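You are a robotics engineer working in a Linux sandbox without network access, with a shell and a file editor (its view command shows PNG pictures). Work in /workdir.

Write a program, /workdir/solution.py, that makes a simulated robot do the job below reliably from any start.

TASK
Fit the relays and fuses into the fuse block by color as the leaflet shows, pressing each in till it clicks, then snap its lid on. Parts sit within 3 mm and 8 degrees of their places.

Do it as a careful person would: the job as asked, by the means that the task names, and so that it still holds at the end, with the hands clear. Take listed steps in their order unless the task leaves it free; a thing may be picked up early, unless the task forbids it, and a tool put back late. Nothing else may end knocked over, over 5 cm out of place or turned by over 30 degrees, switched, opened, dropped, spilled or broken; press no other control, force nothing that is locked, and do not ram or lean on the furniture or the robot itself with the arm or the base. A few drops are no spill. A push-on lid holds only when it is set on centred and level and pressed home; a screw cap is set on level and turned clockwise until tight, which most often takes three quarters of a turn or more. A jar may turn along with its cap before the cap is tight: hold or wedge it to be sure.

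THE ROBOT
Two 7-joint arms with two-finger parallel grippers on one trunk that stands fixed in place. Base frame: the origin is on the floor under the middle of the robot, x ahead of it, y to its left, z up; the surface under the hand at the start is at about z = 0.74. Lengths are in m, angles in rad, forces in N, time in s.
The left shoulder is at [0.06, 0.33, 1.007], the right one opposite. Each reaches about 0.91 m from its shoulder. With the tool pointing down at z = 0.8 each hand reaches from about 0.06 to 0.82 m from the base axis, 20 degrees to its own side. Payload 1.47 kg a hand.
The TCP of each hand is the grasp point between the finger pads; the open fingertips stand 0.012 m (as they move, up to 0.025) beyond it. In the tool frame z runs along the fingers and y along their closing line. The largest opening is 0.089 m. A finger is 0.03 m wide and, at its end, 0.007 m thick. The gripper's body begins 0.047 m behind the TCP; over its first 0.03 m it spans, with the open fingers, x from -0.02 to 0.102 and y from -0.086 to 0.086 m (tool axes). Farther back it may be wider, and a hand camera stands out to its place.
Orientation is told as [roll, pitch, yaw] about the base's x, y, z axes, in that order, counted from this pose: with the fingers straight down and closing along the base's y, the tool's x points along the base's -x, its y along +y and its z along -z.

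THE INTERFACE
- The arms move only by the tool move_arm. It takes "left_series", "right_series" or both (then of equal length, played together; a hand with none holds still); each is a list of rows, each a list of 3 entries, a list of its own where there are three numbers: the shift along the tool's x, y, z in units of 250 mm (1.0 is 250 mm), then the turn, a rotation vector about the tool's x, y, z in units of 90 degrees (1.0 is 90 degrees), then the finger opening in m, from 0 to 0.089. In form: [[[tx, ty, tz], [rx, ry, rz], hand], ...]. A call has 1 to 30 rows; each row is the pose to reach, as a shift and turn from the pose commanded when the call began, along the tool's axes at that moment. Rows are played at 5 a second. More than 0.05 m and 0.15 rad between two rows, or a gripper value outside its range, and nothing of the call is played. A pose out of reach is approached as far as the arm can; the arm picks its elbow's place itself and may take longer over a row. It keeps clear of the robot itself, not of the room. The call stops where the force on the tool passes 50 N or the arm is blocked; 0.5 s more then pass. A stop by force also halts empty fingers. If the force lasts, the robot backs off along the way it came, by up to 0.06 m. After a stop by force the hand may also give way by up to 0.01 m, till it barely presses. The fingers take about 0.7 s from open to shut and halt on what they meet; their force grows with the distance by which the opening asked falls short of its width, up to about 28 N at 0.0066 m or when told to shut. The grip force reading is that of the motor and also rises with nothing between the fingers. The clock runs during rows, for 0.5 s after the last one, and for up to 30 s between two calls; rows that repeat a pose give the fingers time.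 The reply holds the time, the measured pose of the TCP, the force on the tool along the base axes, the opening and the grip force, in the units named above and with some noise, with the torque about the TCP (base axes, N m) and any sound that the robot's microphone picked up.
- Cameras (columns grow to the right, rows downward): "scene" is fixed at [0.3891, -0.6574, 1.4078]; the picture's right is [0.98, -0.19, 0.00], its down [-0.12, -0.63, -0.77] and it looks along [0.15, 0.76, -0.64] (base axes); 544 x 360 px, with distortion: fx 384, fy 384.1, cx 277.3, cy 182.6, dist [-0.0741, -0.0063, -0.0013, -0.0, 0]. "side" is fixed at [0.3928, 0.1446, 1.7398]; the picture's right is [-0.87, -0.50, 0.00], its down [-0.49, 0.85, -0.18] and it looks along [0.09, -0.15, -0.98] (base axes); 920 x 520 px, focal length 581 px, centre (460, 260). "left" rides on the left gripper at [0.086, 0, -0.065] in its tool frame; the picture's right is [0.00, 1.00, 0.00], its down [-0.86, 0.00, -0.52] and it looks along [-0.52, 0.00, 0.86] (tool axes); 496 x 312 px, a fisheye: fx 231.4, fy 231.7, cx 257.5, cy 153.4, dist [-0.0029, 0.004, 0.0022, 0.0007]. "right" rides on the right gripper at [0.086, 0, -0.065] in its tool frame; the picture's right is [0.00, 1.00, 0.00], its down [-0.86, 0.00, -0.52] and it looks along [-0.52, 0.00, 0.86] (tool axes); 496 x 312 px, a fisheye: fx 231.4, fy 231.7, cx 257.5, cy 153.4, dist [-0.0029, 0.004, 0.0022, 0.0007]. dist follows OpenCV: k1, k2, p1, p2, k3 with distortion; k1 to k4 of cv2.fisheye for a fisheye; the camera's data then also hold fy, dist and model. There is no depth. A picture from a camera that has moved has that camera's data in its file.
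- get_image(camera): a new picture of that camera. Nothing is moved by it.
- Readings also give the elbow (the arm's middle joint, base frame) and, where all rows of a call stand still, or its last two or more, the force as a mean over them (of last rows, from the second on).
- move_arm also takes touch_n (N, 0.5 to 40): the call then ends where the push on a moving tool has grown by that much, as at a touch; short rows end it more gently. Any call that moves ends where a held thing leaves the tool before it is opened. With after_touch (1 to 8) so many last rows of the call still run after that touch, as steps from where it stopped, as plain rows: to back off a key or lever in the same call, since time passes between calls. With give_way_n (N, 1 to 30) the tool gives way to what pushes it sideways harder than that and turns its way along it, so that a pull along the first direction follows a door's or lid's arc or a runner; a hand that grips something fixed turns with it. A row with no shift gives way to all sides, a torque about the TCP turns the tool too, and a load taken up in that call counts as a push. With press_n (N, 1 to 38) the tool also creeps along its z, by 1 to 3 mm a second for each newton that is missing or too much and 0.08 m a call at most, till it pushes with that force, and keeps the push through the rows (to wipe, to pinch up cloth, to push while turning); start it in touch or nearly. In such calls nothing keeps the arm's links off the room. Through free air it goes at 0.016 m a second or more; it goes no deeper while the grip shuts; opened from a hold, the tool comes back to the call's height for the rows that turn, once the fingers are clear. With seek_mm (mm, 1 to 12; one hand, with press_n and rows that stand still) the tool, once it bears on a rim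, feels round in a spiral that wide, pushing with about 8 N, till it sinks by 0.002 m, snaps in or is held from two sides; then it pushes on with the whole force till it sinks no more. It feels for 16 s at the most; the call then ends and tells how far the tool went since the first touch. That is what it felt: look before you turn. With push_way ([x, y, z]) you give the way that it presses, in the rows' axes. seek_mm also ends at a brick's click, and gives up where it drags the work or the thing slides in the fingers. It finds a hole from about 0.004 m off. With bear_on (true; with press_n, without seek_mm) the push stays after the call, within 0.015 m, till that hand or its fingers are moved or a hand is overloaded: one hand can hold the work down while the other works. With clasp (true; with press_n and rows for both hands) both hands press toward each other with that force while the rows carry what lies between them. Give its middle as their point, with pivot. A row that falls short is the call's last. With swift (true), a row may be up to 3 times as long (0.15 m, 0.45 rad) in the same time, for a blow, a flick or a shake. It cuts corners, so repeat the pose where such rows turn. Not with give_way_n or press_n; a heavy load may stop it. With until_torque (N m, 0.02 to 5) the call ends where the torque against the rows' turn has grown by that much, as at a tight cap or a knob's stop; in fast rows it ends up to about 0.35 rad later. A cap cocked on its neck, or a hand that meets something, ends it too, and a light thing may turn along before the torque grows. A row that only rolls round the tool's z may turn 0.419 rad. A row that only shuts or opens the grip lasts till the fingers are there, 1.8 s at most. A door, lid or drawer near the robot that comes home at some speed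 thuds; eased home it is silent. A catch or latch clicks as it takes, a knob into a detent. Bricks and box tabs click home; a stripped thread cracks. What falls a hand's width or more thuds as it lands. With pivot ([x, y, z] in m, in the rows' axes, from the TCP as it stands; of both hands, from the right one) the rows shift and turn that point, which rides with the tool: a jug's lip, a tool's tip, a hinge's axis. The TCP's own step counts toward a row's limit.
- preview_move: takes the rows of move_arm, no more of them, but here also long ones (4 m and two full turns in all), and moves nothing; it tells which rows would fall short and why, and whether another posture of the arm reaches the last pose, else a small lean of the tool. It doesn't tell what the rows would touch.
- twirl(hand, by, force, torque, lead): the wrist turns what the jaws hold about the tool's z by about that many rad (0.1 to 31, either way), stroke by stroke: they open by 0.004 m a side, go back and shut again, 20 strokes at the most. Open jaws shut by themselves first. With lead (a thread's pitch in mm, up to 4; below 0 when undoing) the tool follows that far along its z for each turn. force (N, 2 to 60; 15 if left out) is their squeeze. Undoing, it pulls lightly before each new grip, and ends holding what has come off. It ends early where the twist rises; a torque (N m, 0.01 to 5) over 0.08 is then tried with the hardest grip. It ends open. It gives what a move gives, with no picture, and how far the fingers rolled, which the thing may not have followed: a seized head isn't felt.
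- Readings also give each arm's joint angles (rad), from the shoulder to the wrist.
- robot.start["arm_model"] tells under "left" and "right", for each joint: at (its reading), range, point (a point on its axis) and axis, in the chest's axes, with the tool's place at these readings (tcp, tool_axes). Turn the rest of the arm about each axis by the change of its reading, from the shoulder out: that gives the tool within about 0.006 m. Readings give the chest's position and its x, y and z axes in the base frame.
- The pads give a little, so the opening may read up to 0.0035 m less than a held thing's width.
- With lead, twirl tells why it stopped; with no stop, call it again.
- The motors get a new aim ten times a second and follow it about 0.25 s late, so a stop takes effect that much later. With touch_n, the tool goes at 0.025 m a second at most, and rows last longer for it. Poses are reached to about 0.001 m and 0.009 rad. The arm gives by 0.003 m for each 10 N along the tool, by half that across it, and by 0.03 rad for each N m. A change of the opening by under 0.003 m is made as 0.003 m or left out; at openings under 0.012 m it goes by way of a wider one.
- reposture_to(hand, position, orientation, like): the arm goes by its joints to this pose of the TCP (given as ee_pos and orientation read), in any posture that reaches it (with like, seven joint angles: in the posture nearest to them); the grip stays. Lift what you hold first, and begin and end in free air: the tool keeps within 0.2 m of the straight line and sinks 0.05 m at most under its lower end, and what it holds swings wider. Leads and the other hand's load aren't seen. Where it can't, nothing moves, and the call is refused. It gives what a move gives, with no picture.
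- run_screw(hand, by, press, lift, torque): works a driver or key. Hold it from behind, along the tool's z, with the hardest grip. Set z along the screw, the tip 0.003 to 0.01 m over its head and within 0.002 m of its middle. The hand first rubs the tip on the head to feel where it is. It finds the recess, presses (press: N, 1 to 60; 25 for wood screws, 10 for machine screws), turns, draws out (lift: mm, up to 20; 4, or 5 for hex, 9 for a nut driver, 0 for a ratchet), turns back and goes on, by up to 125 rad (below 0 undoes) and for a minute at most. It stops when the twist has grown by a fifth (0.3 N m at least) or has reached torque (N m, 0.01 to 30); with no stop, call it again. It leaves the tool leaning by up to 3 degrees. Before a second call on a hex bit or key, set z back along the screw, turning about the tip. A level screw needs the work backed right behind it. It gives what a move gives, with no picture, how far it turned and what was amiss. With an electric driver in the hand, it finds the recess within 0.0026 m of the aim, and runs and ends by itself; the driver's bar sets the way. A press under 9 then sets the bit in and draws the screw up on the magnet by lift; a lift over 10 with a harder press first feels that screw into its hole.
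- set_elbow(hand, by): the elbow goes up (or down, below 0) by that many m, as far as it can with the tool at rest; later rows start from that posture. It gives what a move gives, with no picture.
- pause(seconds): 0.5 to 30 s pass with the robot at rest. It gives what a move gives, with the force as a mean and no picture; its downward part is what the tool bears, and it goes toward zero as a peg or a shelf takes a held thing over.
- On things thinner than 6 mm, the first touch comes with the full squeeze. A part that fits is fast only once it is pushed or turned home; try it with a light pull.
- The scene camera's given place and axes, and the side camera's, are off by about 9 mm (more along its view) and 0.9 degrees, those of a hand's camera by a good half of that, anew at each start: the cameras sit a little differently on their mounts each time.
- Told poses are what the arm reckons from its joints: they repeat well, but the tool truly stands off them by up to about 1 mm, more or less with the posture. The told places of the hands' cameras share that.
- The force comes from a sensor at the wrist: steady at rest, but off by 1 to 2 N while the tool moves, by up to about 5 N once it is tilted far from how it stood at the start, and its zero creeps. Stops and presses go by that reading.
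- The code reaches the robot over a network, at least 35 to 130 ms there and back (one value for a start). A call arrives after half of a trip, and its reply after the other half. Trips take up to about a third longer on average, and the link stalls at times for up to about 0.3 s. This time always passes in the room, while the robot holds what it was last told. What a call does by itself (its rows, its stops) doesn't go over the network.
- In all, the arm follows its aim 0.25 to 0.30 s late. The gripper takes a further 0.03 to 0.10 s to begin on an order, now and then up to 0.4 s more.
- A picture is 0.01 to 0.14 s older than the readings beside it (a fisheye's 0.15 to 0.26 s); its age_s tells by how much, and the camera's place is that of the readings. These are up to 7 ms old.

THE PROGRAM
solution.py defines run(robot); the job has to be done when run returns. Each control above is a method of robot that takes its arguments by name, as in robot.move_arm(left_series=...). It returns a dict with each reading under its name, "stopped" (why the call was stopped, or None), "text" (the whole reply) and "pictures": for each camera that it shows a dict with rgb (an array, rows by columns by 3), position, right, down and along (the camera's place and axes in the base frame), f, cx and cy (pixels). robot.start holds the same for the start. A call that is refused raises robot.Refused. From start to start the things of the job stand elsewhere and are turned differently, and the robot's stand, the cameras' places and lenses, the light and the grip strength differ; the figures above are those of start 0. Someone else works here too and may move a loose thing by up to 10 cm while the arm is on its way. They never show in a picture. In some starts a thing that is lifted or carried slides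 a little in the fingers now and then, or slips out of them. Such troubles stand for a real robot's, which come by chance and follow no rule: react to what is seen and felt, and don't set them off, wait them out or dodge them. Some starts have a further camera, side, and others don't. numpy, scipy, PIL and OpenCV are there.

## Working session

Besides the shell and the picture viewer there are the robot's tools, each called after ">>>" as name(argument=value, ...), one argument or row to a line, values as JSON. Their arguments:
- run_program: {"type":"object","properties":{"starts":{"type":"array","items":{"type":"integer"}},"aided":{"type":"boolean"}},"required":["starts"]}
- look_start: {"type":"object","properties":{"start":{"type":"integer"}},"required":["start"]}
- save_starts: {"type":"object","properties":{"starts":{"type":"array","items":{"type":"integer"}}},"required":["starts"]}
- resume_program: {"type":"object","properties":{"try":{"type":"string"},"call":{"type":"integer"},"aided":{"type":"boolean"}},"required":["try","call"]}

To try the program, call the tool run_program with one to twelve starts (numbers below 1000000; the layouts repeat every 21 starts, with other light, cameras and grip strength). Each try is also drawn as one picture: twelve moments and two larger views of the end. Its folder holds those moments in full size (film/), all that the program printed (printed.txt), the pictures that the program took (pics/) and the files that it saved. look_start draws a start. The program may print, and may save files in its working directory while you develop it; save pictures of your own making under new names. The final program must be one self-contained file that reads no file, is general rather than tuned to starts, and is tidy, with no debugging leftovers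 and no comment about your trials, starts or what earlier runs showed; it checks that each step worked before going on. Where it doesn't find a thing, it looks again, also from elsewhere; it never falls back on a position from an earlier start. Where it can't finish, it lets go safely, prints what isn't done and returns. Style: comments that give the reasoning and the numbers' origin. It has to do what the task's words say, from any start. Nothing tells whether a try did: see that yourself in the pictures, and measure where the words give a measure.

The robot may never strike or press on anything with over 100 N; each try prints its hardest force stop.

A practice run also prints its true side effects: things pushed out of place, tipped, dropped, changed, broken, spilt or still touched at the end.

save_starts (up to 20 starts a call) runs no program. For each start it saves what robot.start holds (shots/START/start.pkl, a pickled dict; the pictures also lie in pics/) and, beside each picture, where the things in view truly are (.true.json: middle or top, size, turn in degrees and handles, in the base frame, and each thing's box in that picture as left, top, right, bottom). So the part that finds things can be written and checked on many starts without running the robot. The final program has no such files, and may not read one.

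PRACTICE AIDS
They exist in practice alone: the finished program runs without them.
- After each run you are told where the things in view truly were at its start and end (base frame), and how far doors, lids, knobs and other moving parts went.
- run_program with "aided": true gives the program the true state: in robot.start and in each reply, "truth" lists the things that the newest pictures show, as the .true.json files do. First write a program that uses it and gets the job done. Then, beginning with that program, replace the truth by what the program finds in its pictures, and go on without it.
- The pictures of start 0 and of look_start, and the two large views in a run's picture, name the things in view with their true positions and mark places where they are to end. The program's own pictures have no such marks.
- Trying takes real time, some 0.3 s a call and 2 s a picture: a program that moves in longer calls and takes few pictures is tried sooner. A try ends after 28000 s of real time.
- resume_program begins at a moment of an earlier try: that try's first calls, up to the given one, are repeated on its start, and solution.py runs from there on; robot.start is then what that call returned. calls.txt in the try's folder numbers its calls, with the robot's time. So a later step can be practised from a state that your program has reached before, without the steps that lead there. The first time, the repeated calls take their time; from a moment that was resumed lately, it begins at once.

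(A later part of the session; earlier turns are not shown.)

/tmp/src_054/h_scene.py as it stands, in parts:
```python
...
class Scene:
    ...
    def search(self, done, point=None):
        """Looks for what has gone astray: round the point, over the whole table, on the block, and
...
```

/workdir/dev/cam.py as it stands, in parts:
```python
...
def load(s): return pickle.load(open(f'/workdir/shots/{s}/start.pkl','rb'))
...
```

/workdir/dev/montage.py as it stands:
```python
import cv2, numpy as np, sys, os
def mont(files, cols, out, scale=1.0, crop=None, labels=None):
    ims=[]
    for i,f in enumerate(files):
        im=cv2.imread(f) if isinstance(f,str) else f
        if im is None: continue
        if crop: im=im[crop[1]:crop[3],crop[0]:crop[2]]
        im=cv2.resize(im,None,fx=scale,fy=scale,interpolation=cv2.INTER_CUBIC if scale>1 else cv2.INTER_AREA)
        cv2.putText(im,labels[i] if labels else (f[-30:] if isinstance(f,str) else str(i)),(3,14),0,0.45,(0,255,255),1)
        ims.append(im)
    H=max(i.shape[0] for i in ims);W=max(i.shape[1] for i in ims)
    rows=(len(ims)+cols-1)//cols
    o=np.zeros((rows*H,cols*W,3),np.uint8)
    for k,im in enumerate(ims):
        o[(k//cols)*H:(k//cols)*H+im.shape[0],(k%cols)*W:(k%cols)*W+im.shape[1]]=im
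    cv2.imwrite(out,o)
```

View /tmp/m.png

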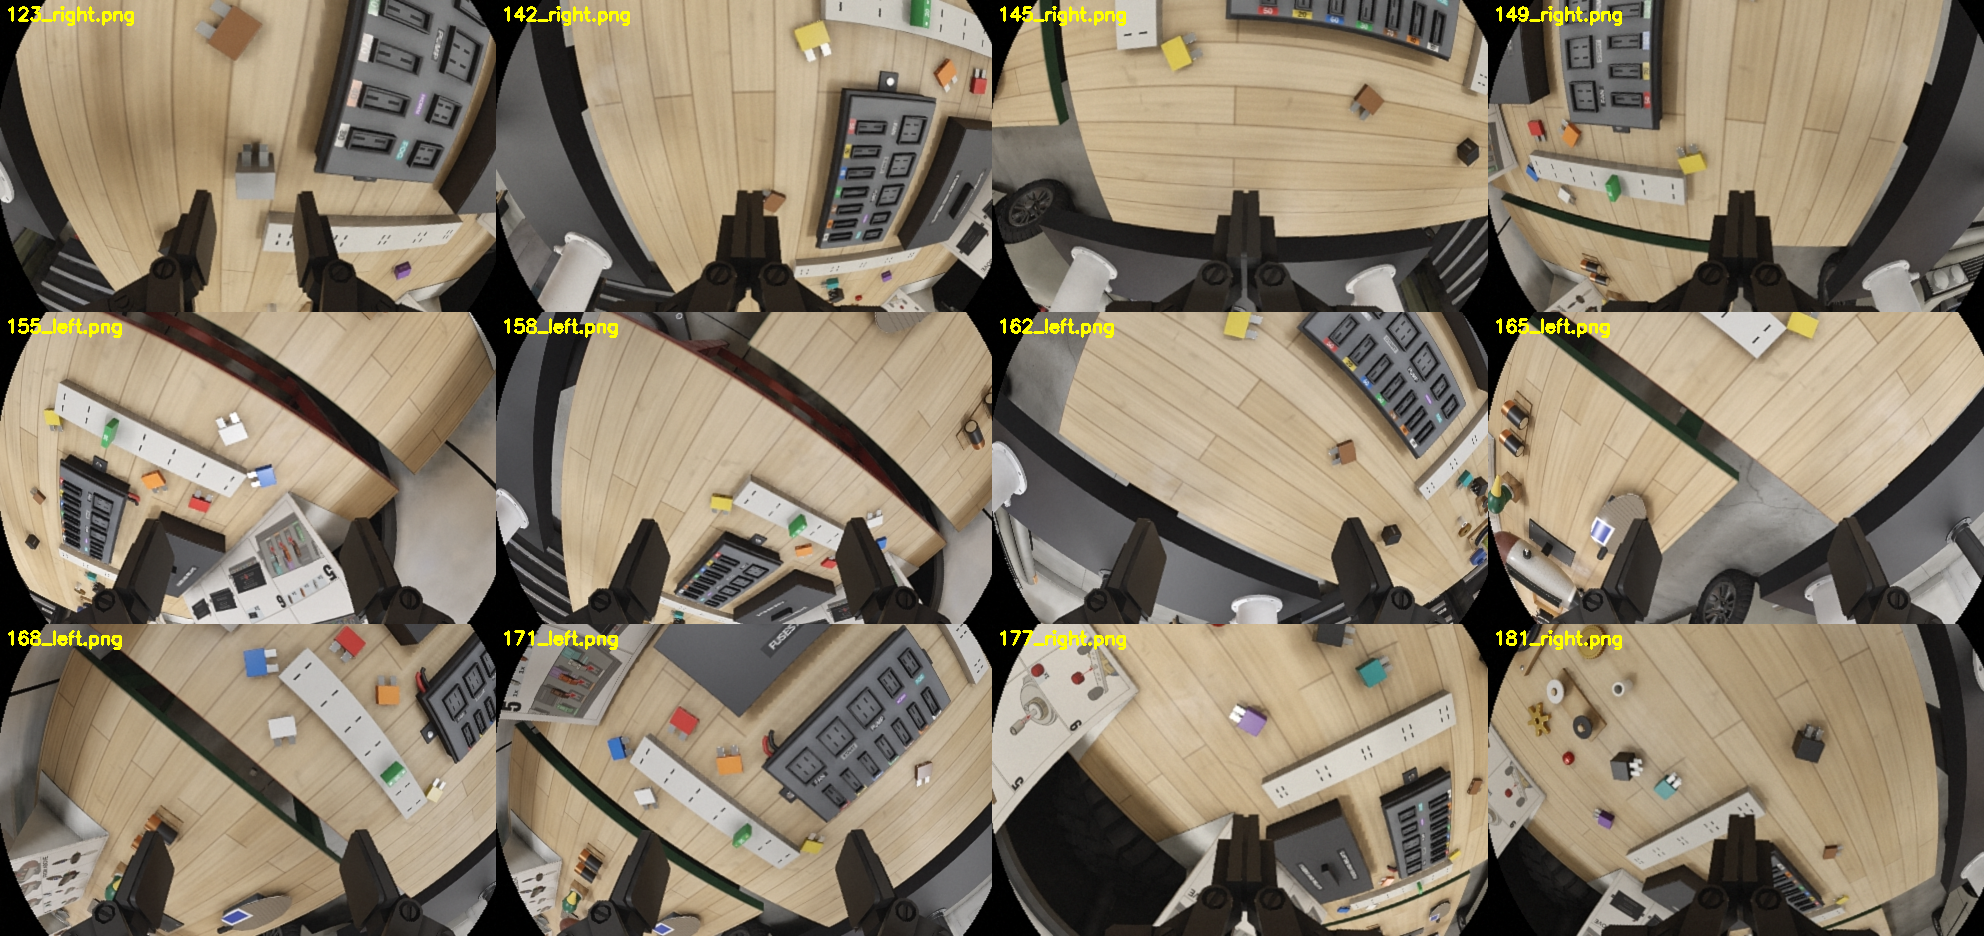

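```bash
cd /workdir; cat src/c_arms.py; sed -n 1,110p src/h_scene.py
```

```text
# ---------------------------------------------------------------- the arms

class Trouble(Exception):
    """A step did not work out; whoever called it looks again and tries anew."""


DOWN = np.diag([-1.0, 1.0, -1.0])       # the tool's axes at orientation 0
SHOULDER = {hand: np.array([0.06, 0.33 * SIDE[hand], 1.007]) for hand in HANDS}
OPEN = 0.089


def pointing(yaw, lean=(0, 0, 0)):
    """Tool axes: fingers down, turned by yaw, then leant by a rotation vector."""
    return turn(lean) @ yawed(yaw) @ DOWN


def stretch(hand, T):
    """Distance from shoulder to wrist. By the arm model the wrist lies 0.247 m behind the TCP
    and 0.076 m off the tool's axis, and the stretched arm spans 0.649 m."""
    axis = T[..., :3, 2]
    to_shoulder = SHOULDER[hand] - (T[..., :3, 3] - 0.247 * axis)
    along = (to_shoulder * axis).sum(-1)
    across = np.linalg.norm(to_shoulder - along[..., None] * axis, axis=-1)
    return np.hypot(along, across - 0.076)


def in_reach(hand, T, margin=0.012):
    """Neither stretched out nor folded against the trunk."""
    span = stretch(hand, T)
    return (span < 0.649 - margin) & (span > 0.125) & (T[..., 0, 3] > 0.2)


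def posture(hand, T, near=np.radians(165)):
    """A pose as seven numbers: place, lean, and roll counted from 'camera towards the shoulder'.

    The last joint reads about 170 degrees less than this roll, so that rolls from -15 to 345
    degrees can be had; going from one to another within them never meets the joint's stop.
    """
    axis = np.cross(-EZ, T[..., :3, 2])
    lean = unit(axis) * np.arccos(np.clip(-T[..., 2, 2], -1, 1))[..., None]
    upright = turn(-lean) @ T[..., :3, :3] @ DOWN
    out = T[..., :3, 3] - 0.247 * T[..., :3, 2] - SHOULDER[hand]
    roll = SIDE[hand] * (np.arctan2(upright[..., 1, 0], upright[..., 0, 0])
                         - np.arctan2(out[..., 1], out[..., 0]))
    return np.concatenate([T[..., :3, 3], lean, (near + wrapped(roll - near))[..., None]], -1)


def from_posture(hand, q):
    out = q[..., :3] + 0.247 * turn(q[..., 3:6])[..., 2] - SHOULDER[hand]
    return pose(q[..., :3], pointing(SIDE[hand] * q[..., 6] + np.arctan2(out[..., 1], out[..., 0]),
                                     q[..., 3:6]))


def eased(hand, postures, step, angle):
    """Poses along a line of postures, at most step and angle apart, starting and ending gently."""
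    dense = np.vstack([np.linspace(a, b, 20) for a, b in zip(postures, postures[1:])])
    T = from_posture(hand, dense)
    between = inv(T[:-1]) @ T[1:]
    marks = np.r_[0, np.cumsum(1e-9 + np.maximum(np.linalg.norm(between[:, :3, 3], axis=1) / step,
                                                 Rotation.from_matrix(between[:, :3, :3]).magnitude() / angle))]
    n = int(np.ceil(marks[-1])) + 2
    pace = np.cumsum(np.minimum(np.minimum(np.arange(1, n + 1), np.arange(n, 0, -1)) / 3, 1))
    return from_posture(hand, np.stack([np.interp(pace / pace[-1] * marks[-1], marks, q) for q in dense.T], -1))


class Arms:
    """Moves the hands by poses in the base frame and keeps the newest readings."""

    def __init__(self, robot):
        self.robot, self.reading = robot, robot.start
        self.opening = {hand: min(OPEN, robot.start[hand + "_finger_gap"]) for hand in HANDS}
        self.load = {hand: [] for hand in HANDS}    # boxes of what a hand holds, in its frame
        self.sounds = []

    def call(self, control, **arguments):
        try:
            self.reading = getattr(self.robot, control)(**arguments)
        except self.robot.Refused as refusal:
            raise Trouble(f"{control} was refused: {refusal}") from refusal
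        for line in self.reading["text"].splitlines():
            if line.startswith("heard"):
                self.sounds += re.findall(r"snap|click|pop", line)
                debug("   " + line)

    def clicked(self):
        """Whether a catch has taken since the sounds were cleared, and has not popped open again."""
        return self.sounds[-1:] in (["snap"], ["click"])

    def tool(self, hand):
        R = Rotation.from_euler("xyz", self.reading[hand + "_orientation"]).as_matrix()
        return pose(self.reading[hand + "_ee_pos"], R @ DOWN)

    def gap(self, hand):
        return max(0.0, self.reading[hand + "_finger_gap"])

    def force(self, hand):
        return np.array(self.reading[hand + "_wrist_force"])

    def posture(self, hand):
        return posture(hand, self.tool(hand), self.reading[hand + "_joint angles"][6] + np.radians(170))

    def boxes(self, hand):
        return hand_boxes(self.gap(hand)) + self.load[hand]

    def rows(self, hand, poses):
        """Rows for move_arm; the rotation vectors run on past half a turn without a jump."""
        rows, before = [], np.zeros(3)
        for T in inv(self.tool(hand)) @ np.array(poses):
            w = Rotation.from_matrix(T[:3, :3]).as_rotvec()
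            before = min((w, w - 2 * np.pi * unit(w)), key=lambda v: np.linalg.norm(v - before))
            rows.append([(T[:3, 3] / 0.25).tolist(), (before / (np.pi / 2)).tolist(),
                         float(self.opening[hand])])
        return rows

    def play(self, hand, poses, **options):
        """Goes through the poses, a row each. Returns why it was stopped, or None."""
        for first in range(0, len(poses), 20):
            rows = self.rows(hand, poses[first:first + 20])
            self.call("move_arm", **{hand + "_series": rows}, **options)
            if self.reading["stopped"]:
                return self.reading["stopped"]
        return None

    def rest(self, hand, rows=2):
        """Stands still; the force is then read as a mean."""
        self.play(hand, [self.tool(hand)] * rows)

    def jaws(self, hand, opening):
        self.opening[hand] = float(np.clip(opening, 0, OPEN))
        self.rest(hand)

    def straight(self, hand, T, step=0.012, **options):
        start = self.posture(hand)
        return self.play(hand, eased(hand, [start, posture(hand, T, start[6])], step, 0.08), **options)

    def settle(self, hand, T):
        """Takes up what is left after a move: the arm stops up to a millimetre off."""
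        for _ in range(3):
            off, twist = apart(self.tool(hand), T)
            if off < 0.4 * MM and twist < 0.005:
                return
            if off > 0.015 or twist > 0.1:
                raise Trouble(f"the {hand} hand fell short")
            self.play(hand, [T, T])

    def nudge(self, hand, shift, **options):
        """A shift of the pose that is commanded; under load the hand itself follows only in part."""
        return self.play(hand, [moved(self.tool(hand), shift)] * 3, **options)

    def press(self, hand, force, poses, **options):
        """Goes through the poses while pushing straight down, however the tool leans."""
        return self.play(hand, poses, press_n=force, push_way=(-self.tool(hand)[2, :3]).tolist(), **options)

    def relax(self, hand, zero):
        """Backs off till the hand bears next to nothing, lest it spring forward on letting go.
        The arm gives 0.3 mm per newton along the tool and half that across it."""
        for _ in range(6):
            R, push = self.tool(hand)[:3, :3], self.force(hand) - zero
            if np.linalg.norm(push) < 2.5:
                return
            self.nudge(hand, R @ (np.array([0.15, 0.15, 0.3]) * MM * (push @ R)))

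    def route(self, hand, T, obstacles):
        """Poses that lead to T clear of the obstacles and of the other hand, or None.

        The straight way is tried first, then ever higher ones that draw in towards the shoulder or out.
        """
        obstacles = obstacles + placed(self.tool(OTHER[hand]), self.boxes(OTHER[hand]))
        start, end = self.posture(hand), posture(hand, T)
        for rise, draw in ((0, 0), (0.04, 0), (0.04, 0.05), (0.09, 0.05), (0.09, -0.08), (0.09, 0.12), (0.16, 0.2)):
            points = [start, start.copy(), end.copy(), end]
            for q in points[1:3] if rise else ():
                q[:2] += draw * unit(SHOULDER[hand][:2] - q[:2])
                q[2] = max(start[2], end[2]) + rise
            path = eased(hand, points, 0.04, 0.13)
            check = np.array([self.tool(hand), *eased(hand, points, 0.012, 0.08)])
            room = gaps(placed(check, self.boxes(hand)), obstacles).min(1)
            needed = np.minimum(0.015, np.minimum(room[0], room[-1]) - 1 * MM)
            if (room >= needed).all() and room[-1].min() > 0 and in_reach(hand, path, 0.002).all():
                return path
        return None

    def travel(self, hand, T, obstacles):
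        path = self.route(hand, T, obstacles)
        if path is None:
            raise Trouble(f"no clear way for the {hand} hand")
        stopped = self.play(hand, path)
        if stopped:
            raise Trouble(f"the {hand} hand was stopped on its way: {stopped}")
        if self.swivel(hand) > 0.45:
            self.call("set_elbow", hand=hand, by=0.1)

    def swivel(self, hand):
        """The third joint: 0 with the elbow up. Left to itself it drifts till a joint meets its stop."""
        return abs(self.reading[hand + "_joint angles"][2])

    def park(self, hand, obstacles):
        """High, and out at its own side, where the other arm never needs to be."""
        T = pose([0.38, 0.45 * SIDE[hand], 1.0], pointing(np.pi))
        if apart(self.tool(hand), T)[0] > 0.01:
            if self.route(hand, T, obstacles) is None:
                # Going by the joints, the tool may sink by 0.05 m, so it first gains more than that.
                self.straight(hand, moved(self.tool(hand), 0.09 * EZ), touch_n=8.0)
            else:
                self.travel(hand, T, obstacles)
        if self.swivel(hand) > 0.7 or apart(self.tool(hand), T)[0] > 0.01:
            debug("   reposture", hand, self.reading[hand + "_joint angles"])
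            with contextlib.suppress(Trouble):      # refused, the arm still works as it stands
                self.call("reposture_to", hand=hand, position=T[:3, 3].tolist(), orientation=[0, 0, np.pi],
                          like=[-0.36, -0.5, 0, 2.4, 0, 1.2, 0])

    def go(self, hand, T, obstacles):
        """An arm that has wound itself up is straightened out on the way, unless it carries something."""
        self.travel(hand, T, obstacles)
        if not self.load[hand] and (self.swivel(hand) > 1.3 or apart(self.tool(hand), T)[0] > 0.01):
            self.park(hand, obstacles)
            self.travel(hand, T, obstacles)
        off, twist = apart(self.tool(hand), T)
        if off > 0.01 or twist > 0.08:
            raise Trouble(f"the {hand} hand fell short")


# ---------------------------------------------------------------- looking around

TABLE_Z = 0.74      # from the task; the block's measured height replaces it


class Scene:
    """The robot at its table, and the moves that serve to look at it."""

    def __init__(self, robot):
        self.robot, self.arms = robot, Arms(robot)
        self.eyes = {h: Eye(robot.start["pictures"][h], self.arms.tool(h)) for h in HANDS}
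        self.block, self.table, self.blocks, self.rounds = None, None, {}, 0
        self.first_views, self.first_known = {}, []     # of the empty block, and what stood around it then

    @property
    def height(self):
        return TABLE_Z if self.block is None else self.block[2, 3] - BLOCK_HEIGHT

    @property
    def ceiling(self):
        return self.height + HEADROOM if self.table is None else self.table.ceiling

    def obstacles(self):
        """Hands travel above all that lies on the table, so it doesn't matter if some of it is moved."""
        slab = placed(pose(self.ceiling * EZ), [box((0, 1500), (-1000, 1000), (-150, 0))])
        if self.table is not None and self.table.tall():
            return slab + self.table.tall()
        if self.block is None:
            return slab
        # Till the leaflet is found, the hands keep off all that is more than 0.24 m behind the block.
        behind = self.block @ pose([0.24, 0, -BLOCK_HEIGHT], LEAFLET_LEAN)
        return slab + placed(behind, [box((0, 100), (-800, 400), (0, 300))])

    def picture(self, hand):
        """Fisheye pictures are up to 0.26 s old, so the hand first stands still for a moment."""
        self.arms.rest(hand, 1)
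        taken = self.robot.get_image(camera=hand)["pictures"][hand]
        return View(self.eyes[hand], taken, self.arms.gap(hand))

    def go(self, hand, T):
        self.arms.go(hand, T, self.obstacles())

    def park(self, hand):
        self.arms.park(hand, self.obstacles())

    def aimed(self, hand, target, R, distance, ahead, aside=0.0):
        """The tool's pose with axes R that has the target so far from the camera, at the angles
        ahead (towards the fingers) and aside from the tool's axis."""
        ray = unit(np.array([-np.tan(ahead), np.tan(aside), 1.0]))
        return pose(target - R @ (self.eyes[hand].mount[:3, 3] + distance * ray), R)

    def outwards(self, hand, point):
        """The rotation axis that swings the fingers away from the shoulder, which adds reach."""
        return unit(np.cross(point - SHOULDER[hand], EZ))

    def tour(self, hand, stops):
        """A picture at each stop (target, yaw, lean, distance, ahead), leaning out where needed."""
        views = []
        for target, yaw, lean, distance, ahead in stops:
            for extra in np.arange(0, 0.7, 0.1):
                R = pointing(SIDE[hand] * yaw, lean + extra * self.outwards(hand, target))
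                T = self.aimed(hand, target, R, distance, ahead)
                if in_reach(hand, T) and self.arms.route(hand, T, grown(self.obstacles(), 0.01)) is not None:
                    self.go(hand, T)
                    views.append(self.picture(hand))
                    break
        return views

    def find_block(self):
        """Searches the first pictures, then views from elsewhere, till 8 of 12 sockets agree."""
        def pictures():
            for hand in HANDS:
                yield View(self.eyes[hand], self.robot.start["pictures"][hand], self.arms.gap(hand))
            for hand in HANDS:
                self.park(OTHER[hand])
                for x, y in ((0.55, 0.0), (0.55, 0.25), (0.4, 0.1), (0.7, 0.1), (0.55, 0.45)):
                    target = np.array([x, y * SIDE[hand], TABLE_Z])
                    yield from self.tour(hand, [(target, 0.3, np.zeros(3), 0.38, 0.4)])

        for view in pictures():
            block, count, misfit = fit_block([view], search_block(view, TABLE_Z + BLOCK_HEIGHT)[1], (6, 2))
            if count >= 8 and misfit < 1:
                self.block = block
                return
        raise Trouble("the fuse block is nowhere to be seen")

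    def calibrate(self, hand):
        """The told mount may be off by a centimetre or more. Views of the block from all round tell
        its error across the tool, leaning ones its error along it. Each arm keeps the block's place
        as it finds it, which takes up the millimetre by which the arm itself is off."""
        def spot(y):
            return apply(self.block, y * EY[None])[0]

        level, lean = np.zeros(3), 0.35
        stops = [(spot(0.05), 0.3, level, 0.19, 0.3), (spot(-0.04), 0.3, lean * EY, 0.19, 0.45),
                 (spot(0.02), 1.6, level, 0.19, 0.3), (spot(0), 2.4, -lean * SIDE[hand] * EX, 0.2, 0.4),
                 (spot(-0.06), 3.1, level, 0.18, 0.3), (spot(0.06), 3.1, level, 0.18, 0.3),
                 (spot(0), 3.1, -lean * EY, 0.19, 0.45), (spot(-0.02), 4.6, level, 0.19, 0.3)]
        views = self.tour(hand, stops)
        # 12 mm is under half the pitch of the fuses, so that no socket passes for the next one.
        block, count, misfit = fit_block(views, self.block, (12, 12, 8, 6, 3, 2), calibrate=True)
        debug("calibrate", hand, len(views), count, "%.2f" % misfit, (block[:3, 3] * 1e3).round(1))
        if count < 50 or misfit > 0.8:
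            self.eyes[hand].error = np.zeros(6)
            raise Trouble(f"the {hand} camera could not be calibrated")
        self.block = self.blocks[hand] = block
        self.eyes[hand].wood = bench_colour(views, block)
        return views
```

```bash
cd /workdir; cat > solution.py <<'EOF'
def run(robot):
    print(robot.start["text"][:1500])
    for k in range(6):
        r = robot.get_image(camera="side")
        print(r["t"], [(t.get("name"), t.get("middle")) for t in (r.get("truth") or []) if "gr" in str(t.get("name"))] if isinstance(r.get("truth"), list) else str(r.get("truth"))[:300])
EOF
```

```text
(no output)
```

>>> resume_program(
  try="054_start183",
  call=115,
  aided=true,
)

```text
start 183: the program crashed; ended at 188 s after 1 calls; force stops 0; side effects: big relay2 on the floor; picture: runs/055_start183/film.png
truly, at the start (base frame, m): red fuse middle [0.749, 0.027, 0.744], turned 96.0 degrees; yellow fuse middle [0.502, 0.041, 0.744], turned -67.0 degrees; blue fuse middle [0.801, 0.107, 0.744], turned -130.0 degrees; green fuse middle [0.603, 0.085, 0.762], turned 0.0 degrees; brown fuse middle [0.461, -0.151, 0.744], turned 151.0 degrees; orange fuse middle [0.678, 0.023, 0.744], turned -41.0 degrees; white fuse middle [0.73, 0.148, 0.744], turned 143.0 degrees; black relay middle [0.62, -0.463, 0.754], turned 141.0 degrees; grey relay middle [0.49, -0.247, 0.754], turned 97.0 degrees; black relay middle [0.414, -0.364, 0.754], turned -138.0 degrees; purple relay middle [0.745, -0.426, 0.748], turned -64.0 degrees; teal relay middle [0.595, -0.408, 0.748], turned -174.0 degrees; fuse block lid middle [0.761, -0.149, 0.767], turned 89.0 degrees; decoy wing middle [0.516, 0.45, 0.759], turned -180.0 degrees
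truly, at the end (base frame, m): red fuse middle [0.749, 0.027, 0.744], turned 96.0 degrees; yellow fuse middle [0.502, 0.041, 0.744], turned -67.0 degrees; blue fuse middle [0.801, 0.107, 0.744], turned -130.0 degrees; green fuse middle [0.603, 0.085, 0.762], turned 0.0 degrees; brown fuse middle [0.461, -0.151, 0.744], turned 151.0 degrees; orange fuse middle [0.678, 0.023, 0.744], turned -41.0 degrees; white fuse middle [0.73, 0.148, 0.744], turned 143.0 degrees; black relay middle [0.62, -0.463, 0.754], turned 141.0 degrees; grey relay middle [0.351, 0.203, 0.757], turned -65.0 degrees; black relay middle [0.414, -0.364, 0.754], turned -138.0 degrees; purple relay middle [0.745, -0.426, 0.748], turned -64.0 degrees; teal relay middle [0.595, -0.408, 0.748], turned -174.0 degrees; fuse block lid middle [0.761, -0.149, 0.767], turned 89.0 degrees; decoy wing middle [0.516, 0.45, 0.759], turned -180.0 degrees
t: 187.6
left_ee_pos: [0.3825, 0.4513, 1.0]
left_orientation: [0.0, 0.002, 3.138]
left_wrist_force: [-0.1, -0.2, 0.4]
left_ft_torque: [0.03, 0.0, -0.01]
left_finger_gap: 0.0887
left_grasp_force: 0.0
left_joint angles: [0.119, -0.494, -0.405, 2.374, -0.199, 1.232, -0.178]
left_elbow: [-0.0329, 0.3619, 1.2881]
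right_ee_pos: [0.4447, -0.0269, 0.8632]
right_orientation: [0.361, -0.747, 1.318]
right_wrist_force: [-0.3, -0.7, 0.5]
right_ft_torque: [0.02, -0.03, -0.06]
right_finger_gap: 0.0
right_grasp_force: 19.7
right_joint angles: [0.852, 0.248, -0.497, 2.225, 1.189, 1.037, 1.22]
right_elbow: [0.1558, -0.2589, 1.28]
right joints allow a turn about the tool's z of: [1.745, -4.189]
chest position: [0.0001, -0.0001, 1.007]
chest axes: [[1.0, 0.0, 0.0], [0.0, 1.0, 0.0], [0.0, 0.0, 1.0]]
heard: thud
stopped in row 9 (right hand): the held thing left the tool; the commanded pose is now the measured one
Traceback (most recent call last):
  File "solution.py", line 5, in run
    print(r["t"], [(t.get("name"), t.get("middle")) for t in (r.get("truth") or []) if "gr" in str(t.get("name"))] if isinstance(r.get("truth"), list) else str(r.get("truth"))[:300])
          ~^^^^^
KeyError: 't'
```

```bash
cd /workdir; cp dev/final_054.py solution.py; ls runs | wc -l; grep -l -E "slipped|held thing left" runs/*/printed.txt | wc -l; grep -c -E "^[a-z]+ part.*(slipped|held thing left)|^lid.*(slipped|held thing left)" runs/*/printed.txt | grep -v ":0" | awk -F'[/:]' '{printf "%s:%s ", $2, $4}'; echo; grep -l "nowhere to be seen" runs/*/printed.txt; cat dev/replay.py | head -60
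```

```text
202
64
035_start107:1 035_start108:3 035_start109:3 035_start110:2 035_start111:2 039_start121:3 039_start125:3 039_start126:1 039_start127:1 039_start128:1 042_start145:2 042_start147:5 042_start149:1 042_start151:6 044_start158:2 044_start159:1 044_start160:1 045_start170:1 045_start171:1 045_start172:2 046_start175:1 046_start176:1 048_start179:1 048_start180:3 048_start181:3 048_start216:3 054_start183:3 054_start188:2 054_start190:1 
runs/025_start30/printed.txt
runs/032_start47/printed.txt
runs/037_start117/printed.txt
runs/042_start151/printed.txt
runs/048_start181/printed.txt
runs/054_start183/printed.txt
from lib import *
import pickle as _pickle, types
_h=open('/workdir/dev/hooks.py').read()
exec(_h[_h.index('def _state'):_h.index('def _truth')])
class Run:
    def __init__(s,name):
        s.name=name; s.dir=sorted(glob.glob(f'/workdir/runs/{name}*'))[0]
        s.L=pickle.load(open(s.dir+'/log.pkl','rb')); s.N=pickle.load(open(s.dir+'/notes.pkl','rb'))
        s.start=s.dec(s.L[0][2])
    def dec(s,r):
        return dict(r,pictures={c:dict(p,rgb=cv2.imdecode(p['rgb'],1)) for c,p in r['pictures'].items()})
    def reading(s,c):
        while s.L[c][0]=='get_image' or not isinstance(s.L[c][2],dict): c-=1
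        return s.L[c][2]
    def job(s,c,tag=None):
        i,t,b=[n for n in s.N if n[0]<=c and tag in(None,n[1])][-1]; d=pickle.loads(b)
        j=Job(types.SimpleNamespace(start=s.start,Refused=Exception)); _restore(j,d['state']); j.arms.reading=s.reading(c); j.hand=d['hand']; return j
    def shots(s,a,b): return [c for c in range(a,b+1) if s.L[c][0]=='get_image']
    def view(s,j,c):
        h=s.L[c][1]['camera']; return View(j.eyes[h],s.dec(s.L[c][2])['pictures'][h],s.reading(c)[h+'_finger_gap'])
    def truth(s,c,kind,near):
        tr=[t for t in s.L[c][2].get('truth',[]) if kind in t['name'].split()]
        return min(tr,key=lambda t:np.linalg.norm(t['centre']-near)) if tr else None
def draw(view,boxes,colour=(0,255,0),im=None,k=2):
    if im is None: im=cv2.resize(bgr(view.rgb),None,fx=k,fy=k,interpolation=cv2.INTER_CUBIC)
    for b in boxes:
        P=corners(b)
        for i in range(8):
            for j in range(i):
                if bin(i^j).count('1')==1:
                    px=(view.project(np.linspace(P[i],P[j],8))+.5)*k-.5
                    cv2.polylines(im,[np.round(px*4).astype(np.int32)],False,colour,1,cv2.LINE_AA,2)
    return im
def sheet(ims,cols,out='/tmp/m.png'):
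    ims=list(ims)
    while len(ims)%cols: ims.append(0*ims[0])
    cv2.imwrite(out,np.vstack([np.hstack(ims[i:i+cols]) for i in range(0,len(ims),cols)]))
```

```bash
cd /workdir; ls runs/*/log.pkl | wc -l; ls runs/*/log.pkl | awk -F/ '{print $2}' | tr '\n' ' '; echo; cat dev/hooks.py; grep -n -B6 -A12 "TROUBLE" runs/048_start180/printed.txt | cut -c1-200 | head -70
```

```text
122
011_start14 011_start7 012_start7 013_start0 014_start1 014_start14 014_start7 015_start13 015_start16 015_start17 015_start18 015_start19 015_start2 015_start20 015_start4 015_start5 015_start6 015_start8 015_start9 016_start0 016_start3 017_start3 018_start3 019_start0 020_start18 020_start3 021_start3 022_start3 023_start3 024_start3 025_start21 025_start23 025_start25 025_start27 025_start29 025_start30 025_start34 025_start35 031_start54 032_start30 032_start45 032_start47 032_start49 032_start52 032_start53 032_start57 033_start47 034_start30 034_start52 034_start57 034_start58 034_start59 034_start60 034_start61 034_start62 037_start105 037_start113 037_start114 037_start116 037_start117 037_start118 037_start119 037_start120 038_start117 040_start121 040_start129 040_start130 040_start131 040_start132 040_start133 040_start134 040_start135 041_start136 041_start137 041_start138 041_start139 041_start140 041_start141 041_start142 041_start143 043_start149 043_start151 043_start152 043_start153 043_start154 043_start155 043_start156 043_start157 047_start174 049_start1000 049_start1001 049_start1002 049_start1003 049_start1004 049_start1005 049_start1006 049_start1007 050_start1001 050_start1003 050_start1004 050_start1005 050_start1007 050_start1008 050_start1009 050_start1010 051_start1003 051_start1004 051_start1009 051_start1011 051_start1012 051_start1013 051_start1014 051_start1015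 052_start1004 053_start1016 053_start1017 053_start1018 053_start1019 053_start1020 053_start1025 053_start1034 053_start1035 


debug = print
import pickle as _pickle
def _state(job):
    t = job.table
    P = lambda p: p and (p.kind, p.pose, p.score, p.slotted, p.studied)
    return dict(errors={h: e.error for h, e in job.eyes.items()}, woods={h: e.wood for h, e in job.eyes.items()}, block=job.block, blocks=job.blocks,
                table={k: getattr(t, k) for k in ('lid', 'leaflet', 'strips', 'seated', 'clutter', 'board', 'headroom', 'bumps')}, top=np.packbits(t.top), bare=np.packbits(t.bare), parts=[P(p) for p in t.parts],
                held={h: P(p) for h, p in job.held.items()}, opening=job.arms.opening, failures=job.failures, astray=job.astray)
def _restore(job, s):
    def P(a):
        if a is None: return None
        p = Part(*a[:4]); p.studied = a[4]; return p
    for h in HANDS: job.eyes[h].error, job.eyes[h].wood = s['errors'][h], s['woods'][h]; job.held[h] = P(s['held'][h]); job.arms.load[h] = job.held[h].boxes if job.held[h] else []
    job.block, job.blocks, job.failures, job.astray = s['block'], s['blocks'], s['failures'], s['astray']
    job.arms.opening = dict(s['opening'])
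    t = job.table = Table(job.block); t.__dict__.update(s['table']); t.parts = [P(p) for p in s['parts']]
    t.top = np.unpackbits(s['top'])[:t.top.size].reshape(t.top.shape) > 0
    if 'bare' in s: t.bare = np.unpackbits(s['bare'])[:t.top.size].reshape(t.top.shape) > 0
def _truth(job, hand, tag):
    part = job.held[hand]
    if part is None or not getattr(job, '_truth', None): return
    tool = job.arms.tool(hand); T = tool @ part.pose
    c = (T @ (pose(0.0275 * EZ) if part.kind == 'lid' else part.shape.hull[0]))[:3, 3]
    tr = [t for t in job._truth if part.kind in t['name'].split() and np.linalg.norm(t['centre'] - c) < .04]
    if tr: print('      ~truth', tag, 'err(tool)', ((c - tr[0]['centre']) @ tool[:3, :3] * 1e3).round(1), 'tilt %.0f vs %s' % (np.degrees(np.arccos(np.clip(T[2, 2], -1, 1))), tr[0]['tilt']), 'yaw', tr[0]['yaw'])
def _wrap(name, before=None, after=None):
    plain = getattr(Job, name)
    def f(job, *a, **k):
        if before: before(job, *a)
        r = plain(job, *a, **k)
        if after: after(job, *a)
        return r
    setattr(Job, name, f)
def _note(tag):
    return lambda job, *a: job.robot.note(tag, state=_state(job), hand=a[0] if a and isinstance(a[0], str) else None)
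def _pic(job, hand):
    job._truth = job.robot.log[-1][2].get('truth')
_wrap('picture', after=_pic)
for _n in ('fit', 'close', 'insert', 'recover'):
    _wrap(_n, before=lambda job, *a, _n=_n: job.table is not None and _note(_n)(job, *a))
def _m0(job, hand, *a): _note('measure')(job, hand); _truth(job, hand, 'before')
_wrap('measure', before=_m0, after=lambda job, hand, *a: _truth(job, hand, 'after '))
def _p0(job, hand, *a):
    job.picture(hand); _truth(job, hand, 'at socket'); _note('push')(job, hand)
_wrap('push_home', before=_p0)
```

```bash
cd /workdir/dev; export OMP_NUM_THREADS=1 OPENBLAS_NUM_THREADS=1; cat lib.py | head -20; cat > slips.py <<'EOF'
import glob,pickle,numpy as np
from scipy.spatial.transform import Rotation
DOWN=np.diag([-1.,1,-1])
for f in sorted(glob.glob('/workdir/runs/*/log.pkl')):
    try: L=pickle.load(open(f,'rb'))
    except Exception as e: continue
    name=f.split('/')[-2]
    prev=None
    for c,(m,a,r) in enumerate(L):
        if not isinstance(r,dict) or 't' not in r: continue
        if r.get('stopped') and 'held thing' in r['stopped']:
            h='left' if '(left' in r['stopped'] else 'right'
            R=Rotation.from_euler('xyz',r[h+'_orientation']).as_matrix()@DOWN
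            p=np.array(r[h+'_ee_pos']); 
            rows=a[h+'_series']; import re
            n=int(re.search(r'row (\d+)',r['stopped']).group(1))
            R0=Rotation.from_euler('xyz',prev[h+'_orientation']).as_matrix()@DOWN
            P=np.array([[0,0,0]]+[x[0] for x in rows])*.25@R0.T+prev[h+'_ee_pos']
            k=max(1,n-2); v=(P[k]-P[k-1])*5
            # things that moved
            before={};after={}
            for cc in range(c,-1,-1):
                for t in (L[cc][2].get('truth') or []) if isinstance(L[cc][2],dict) else []:
                    before.setdefault(t['name'],np.array(t['centre']))
            print(name,c,h,'row',n,'of',len(rows),'pos',p.round(3),'v',v.round(2),'axis',R[:,2].round(2),'gap %.0f'%(prev[h+'_finger_gap']*1e3), 'aided' if before else '')
        prev=r
EOF
python slips.py
```

```text
import sys,glob,time,pickle,json,os
sys.path.insert(0,'/workdir/dev')
from cam import load,truth
from montage import mont
debug=lambda *a:None
for _f in sorted(glob.glob('/workdir/src/[a-y]_*.py')):
    exec(compile(open(_f).read(),_f,'exec'),globals())
np.set_printoptions(precision=4,suppress=True,linewidth=160)
def toolof(st,h): return pose(st[h+'_ee_pos'],Rotation.from_euler('xyz',st[h+'_orientation']).as_matrix()@DOWN)
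def bgr(x): return np.clip(x[...,::-1],0,255).astype(np.uint8).copy()
def getlog(run):
    d=sorted(glob.glob(f'/workdir/runs/{run}*'))[0] if '/' not in run else run
    L=pickle.load(open(d+'/log.pkl','rb'))
    for n,k,r in L:
        if isinstance(r,dict):
            for p in r.get('pictures',{}).values(): p['rgb']=cv2.imdecode(p['rgb'],1)
    return L
def tail(L,a,b=None):
    for i,(n,k,r) in list(enumerate(L))[a:b]:
        if n=='move_arm' and isinstance(r,dict):
023_start3 89 right row 11 of 16 pos [ 0.454 -0.202  0.856] v [-0.05 -0.07 -0.02] axis [ 0.  0. -1.] gap 64 aided
025_start23 241 left row 6 of 9 pos [ 0.494 -0.014  0.867] v [ 0.15 -0.03 -0.02] axis [-0.08 -0.28 -0.96] gap 28 aided
025_start25 477 left row 13 of 13 pos [ 0.402 -0.016  0.836] v [-0.16 -0.11  0.  ] axis [ 0.  0. -1.] gap 34 aided
025_start25 760 right row 7 of 9 pos [ 0.469 -0.043  0.863] v [ 0.11 -0.03 -0.02] axis [-0.03  0.22 -0.97] gap 9 aided
025_start27 408 left row 8 of 8 pos [0.413 0.003 0.835] v [0.   0.   0.06] axis [ 0. -0. -1.] gap 29 aided
025_start35 573 left row 6 of 8 pos [0.412 0.044 0.869] v [-0.01 -0.04  0.01] axis [-0.17 -0.67 -0.73] gap 29 aided
032_start30 181 right row 7 of 20 pos [ 0.412 -0.007  0.843] v [-0.01 -0.    0.01] axis [-0.04  0.17 -0.98] gap 28 aided
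032_start30 389 right row 5 of 11 pos [ 0.635 -0.164  0.836] v [-0.18  0.01  0.  ] axis [ 0. -0. -1.] gap 23 aided
032_start47 117 right row 15 of 15 pos [ 0.566 -0.035  0.856] v [0.01 0.1  0.  ] axis [ 0.    0.01 -1.  ] gap 28 aided
034_start30 162 left row 9 of 9 pos [0.36  0.016 0.885] v [-0.15 -0.    0.02] axis [-0.18 -0.71 -0.68] gap 28 aided
034_start30 358 right row 13 of 14 pos [ 0.384 -0.056  0.866] v [-0.14  0.13  0.01] axis [-0.17  0.65 -0.74] gap 23 aided
034_start30 639 left row 7 of 20 pos [0.658 0.112 0.841] v [-0.06 -0.02  0.01] axis [-0.03 -0.15 -0.99] gap 29 aided
034_start58 156 right row 20 of 20 pos [ 0.404 -0.027  0.864] v [-0.01  0.    0.01] axis [-0.18  0.71 -0.69] gap 28 aided
034_start58 360 left row 8 of 8 pos [0.42  0.004 0.836] v [-0.    0.    0.06] axis [ 0. -0. -1.] gap 23 aided
034_start61 220 right row 6 of 17 pos [ 0.468 -0.096  0.873] v [-0.03  0.03  0.  ] axis [-0.14  0.52 -0.84] gap 28 aided
034_start61 352 right row 8 of 8 pos [ 0.761 -0.123  0.849] v [-0.    0.    0.06] axis [ 0.26 -0.27 -0.93] gap 23 aided
037_start116 612 left row 14 of 17 pos [0.452 0.048 0.865] v [-0.09 -0.03  0.01] axis [-0.15 -0.61 -0.78] gap 29 aided
037_start117 299 left row 14 of 14 pos [0.405 0.03  0.87 ] v [0.01 0.01 0.01] axis [-0.18 -0.71 -0.68] gap 23 aided
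037_start118 297 right row 4 of 10 pos [ 0.586 -0.078  0.837] v [-0.11  0.05  0.  ] axis [ 0.  0. -1.] gap 23 aided
037_start118 528 left row 15 of 20 pos [0.447 0.065 0.868] v [-0.04 -0.04  0.  ] axis [-0.17 -0.64 -0.75] gap 29 aided
037_start119 172 right row 15 of 19 pos [ 0.41  -0.033  0.86 ] v [-0.01  0.01  0.  ] axis [-0.17  0.64 -0.75] gap 28 aided
037_start119 591 left row 6 of 8 pos [0.411 0.044 0.868] v [-0.01 -0.04  0.01] axis [-0.17 -0.67 -0.72] gap 29 aided
037_start119 614 left row 12 of 20 pos [0.415 0.047 0.845] v [-0. -0.  0.] axis [-0.06 -0.21 -0.97] gap 29 aided
038_start117 268 right row 8 of 9 pos [ 0.539 -0.11   0.86 ] v [ 0.11 -0.08 -0.02] axis [-0.    0.11 -0.99] gap 9 aided
040_start121 552 left row 5 of 13 pos [0.517 0.271 0.836] v [-0.09 -0.17  0.  ] axis [ 0. -0. -1.] gap 29 aided
040_start121 829 left row 9 of 20 pos [0.406 0.012 0.848] v [0.   0.01 0.01] axis [-0.07 -0.29 -0.95] gap 29 aided
040_start129 601 left row 11 of 20 pos [0.335 0.033 0.843] v [ 0. -0.  0.] axis [-0.05 -0.2  -0.98] gap 29 aided
040_start129 730 left row 6 of 7 pos [0.399 0.02  0.784] v [ 0.   -0.   -0.06] axis [-0. -0. -1.] gap 29 aided
040_start130 169 right row 8 of 20 pos [ 0.403 -0.151  0.845] v [-0.02  0.05  0.01] axis [-0.07  0.25 -0.96] gap 28 aided
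040_start130 191 right row 4 of 20 pos [ 0.418 -0.075  0.841] v [-0.01  0.01  0.  ] axis [-0.02  0.1  -1.  ] gap 28 aided
040_start130 796 left row 9 of 9 pos [ 0.507 -0.026  0.856] v [ 0.11 -0.03 -0.02] axis [-0.   -0.02 -1.  ] gap 9 aided
040_start131 231 right row 11 of 11 pos [0.363 0.006 0.838] v [-0.13  0.13  0.  ] axis [ 0. -0. -1.] gap 23 aided
040_start131 409 right row 7 of 9 pos [ 0.484 -0.06   0.86 ] v [ 0.11 -0.04 -0.02] axis [ 0.01  0.14 -0.99] gap 9 aided
040_start131 820 left row 7 of 9 pos [ 0.478 -0.074  0.86 ] v [ 0.11 -0.08 -0.02] axis [-0.05 -0.18 -0.98] gap 9 aided
040_start133 211 right row 5 of 14 pos [ 0.537 -0.294  0.838] v [-0.1   0.17  0.  ] axis [-0.  0. -1.] gap 28 aided
040_start133 311 right row 6 of 8 pos [ 0.557 -0.271  0.831] v [0.   0.   0.06] axis [ 0.01  0.   -1.  ] gap 23 aided
040_start133 970 right row 8 of 8 pos [ 0.728 -0.161  0.874] v [0.   0.   0.06] axis [ 0.    0.01 -1.  ] gap 12 aided
040_start135 818 right row 8 of 8 pos [ 0.701 -0.025  0.878] v [ 0.   -0.    0.06] axis [ 0.    0.26 -0.97] gap 12 aided
041_start141 250 left row 16 of 20 pos [0.396 0.003 0.848] v [0. 0. 0.] axis [-0.07 -0.28 -0.96] gap 28 aided
041_start141 372 left row 6 of 20 pos [ 0.397 -0.016  0.841] v [0.   0.01 0.01] axis [-0.03 -0.1  -0.99] gap 23 aided
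041_start141 857 right row 8 of 20 pos [ 0.442 -0.123  0.843] v [-0.01  0.02  0.01] axis [-0.04  0.14 -0.99] gap 29 aided
041_start142 184 left row 4 of 9 pos [0.471 0.059 0.879] v [ 0.1   0.07 -0.01] axis [-0.15 -0.5  -0.85] gap 28 aided
043_start149 843 left row 14 of 20 pos [0.362 0.036 0.855] v [ 0.02 -0.    0.01] axis [-0.1  -0.39 -0.92] gap 29 aided
043_start151 186 right row 11 of 20 pos [ 0.412 -0.118  0.852] v [-0.01  0.05  0.01] axis [-0.1   0.38 -0.92] gap 28 aided
043_start151 545 left row 7 of 13 pos [0.589 0.118 0.84 ] v [-0.15 -0.11  0.  ] axis [ 0.23 -0.1  -0.97] gap 34 aided
043_start151 662 right row 8 of 9 pos [0.497 0.073 0.86 ] v [ 0.08  0.07 -0.02] axis [ 0.03  0.09 -1.  ] gap 9 aided
043_start152 453 left row 8 of 8 pos [ 0.387 -0.012  0.836] v [ 0.   -0.    0.06] axis [-0. -0. -1.] gap 29 aided
043_start152 794 right row 10 of 20 pos [0.397 0.125 0.843] v [-0.   -0.03  0.01] axis [-0.05  0.18 -0.98] gap 29 aided
043_start157 383 right row 20 of 20 pos [ 0.389 -0.019  0.853] v [ 0. -0.  0.] axis [-0.1   0.37 -0.92] gap 23 aided
043_start157 407 left row 7 of 8 pos [0.372 0.084 0.829] v [0.   0.   0.06] axis [-0. -0. -1.] gap 23 aided
043_start157 748 right row 5 of 9 pos [ 0.451 -0.01   0.872] v [ 0.08  0.01 -0.02] axis [-0.08  0.41 -0.91] gap 9 aided
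050_start1003 451 left row 16 of 17 pos [0.457 0.021 0.883] v [-0.06 -0.05  0.01] axis [-0.18 -0.68 -0.71] gap 28 aided
050_start1007 199 right row 1 of 20 pos [ 0.61  -0.351  0.836] v [-0.01  0.01  0.  ] axis [ 0.  0. -1.] gap 27 aided
051_start1015 199 right row 14 of 14 pos [0.372 0.003 0.837] v [-0.1   0.17  0.  ] axis [-0.01 -0.01 -1.  ] gap 28 aided
053_start1018 112 right row 12 of 20 pos [ 0.428 -0.013  0.845] v [-0.01 -0.    0.  ] axis [-0.06  0.2  -0.98] gap 28 aided
053_start1018 823 left row 9 of 15 pos [0.566 0.22  0.856] v [-0.05 -0.05 -0.  ] axis [ 0.01  0.   -1.  ] gap 9 aided
053_start1018 1038 left row 18 of 20 pos [0.412 0.046 0.835] v [-0.02 -0.09  0.  ] axis [-0.  0. -1.] gap 34 aided
053_start1020 181 left row 6 of 8 pos [0.486 0.043 0.818] v [0.   0.   0.06] axis [ 0.63 -0.31 -0.71] gap 28 aided
053_start1020 434 right row 8 of 8 pos [ 0.672 -0.208  0.836] v [0.   0.   0.06] axis [-0. -0. -1.] gap 23 aided
053_start1020 559 left row 1 of 1 pos [0.446 0.03  0.869] v [-0.  0. -0.] axis [-0.18 -0.71 -0.68] gap 20 aided
053_start1020 695 right row 18 of 20 pos [ 0.448 -0.028  0.856] v [-0.   -0.    0.01] axis [-0.11  0.45 -0.89] gap 29 aided
053_start1020 1222 right row 7 of 8 pos [ 0.746 -0.081  0.864] v [0.   0.   0.06] axis [ 0.26  0.01 -0.97] gap 64 aided
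053_start1025 910 left row 7 of 9 pos [ 0.491 -0.057  0.864] v [ 0.08 -0.07 -0.02] axis [-0.08 -0.18 -0.98] gap 9 aided
053_start1025 936 right row 14 of 16 pos [ 0.403 -0.035  0.868] v [-0.02  0.01  0.01] axis [-0.17  0.65 -0.74] gap 29 aided
053_start1034 639 left row 12 of 12 pos [0.408 0.    0.841] v [-0.18 -0.05  0.  ] axis [ 0.19 -0.19 -0.97] gap 34 aided
053_start1034 1134 right row 6 of 8 pos [ 0.669 -0.064  0.856] v [0.   0.   0.06] axis [ 0. -0. -1.] gap 12 aided
```

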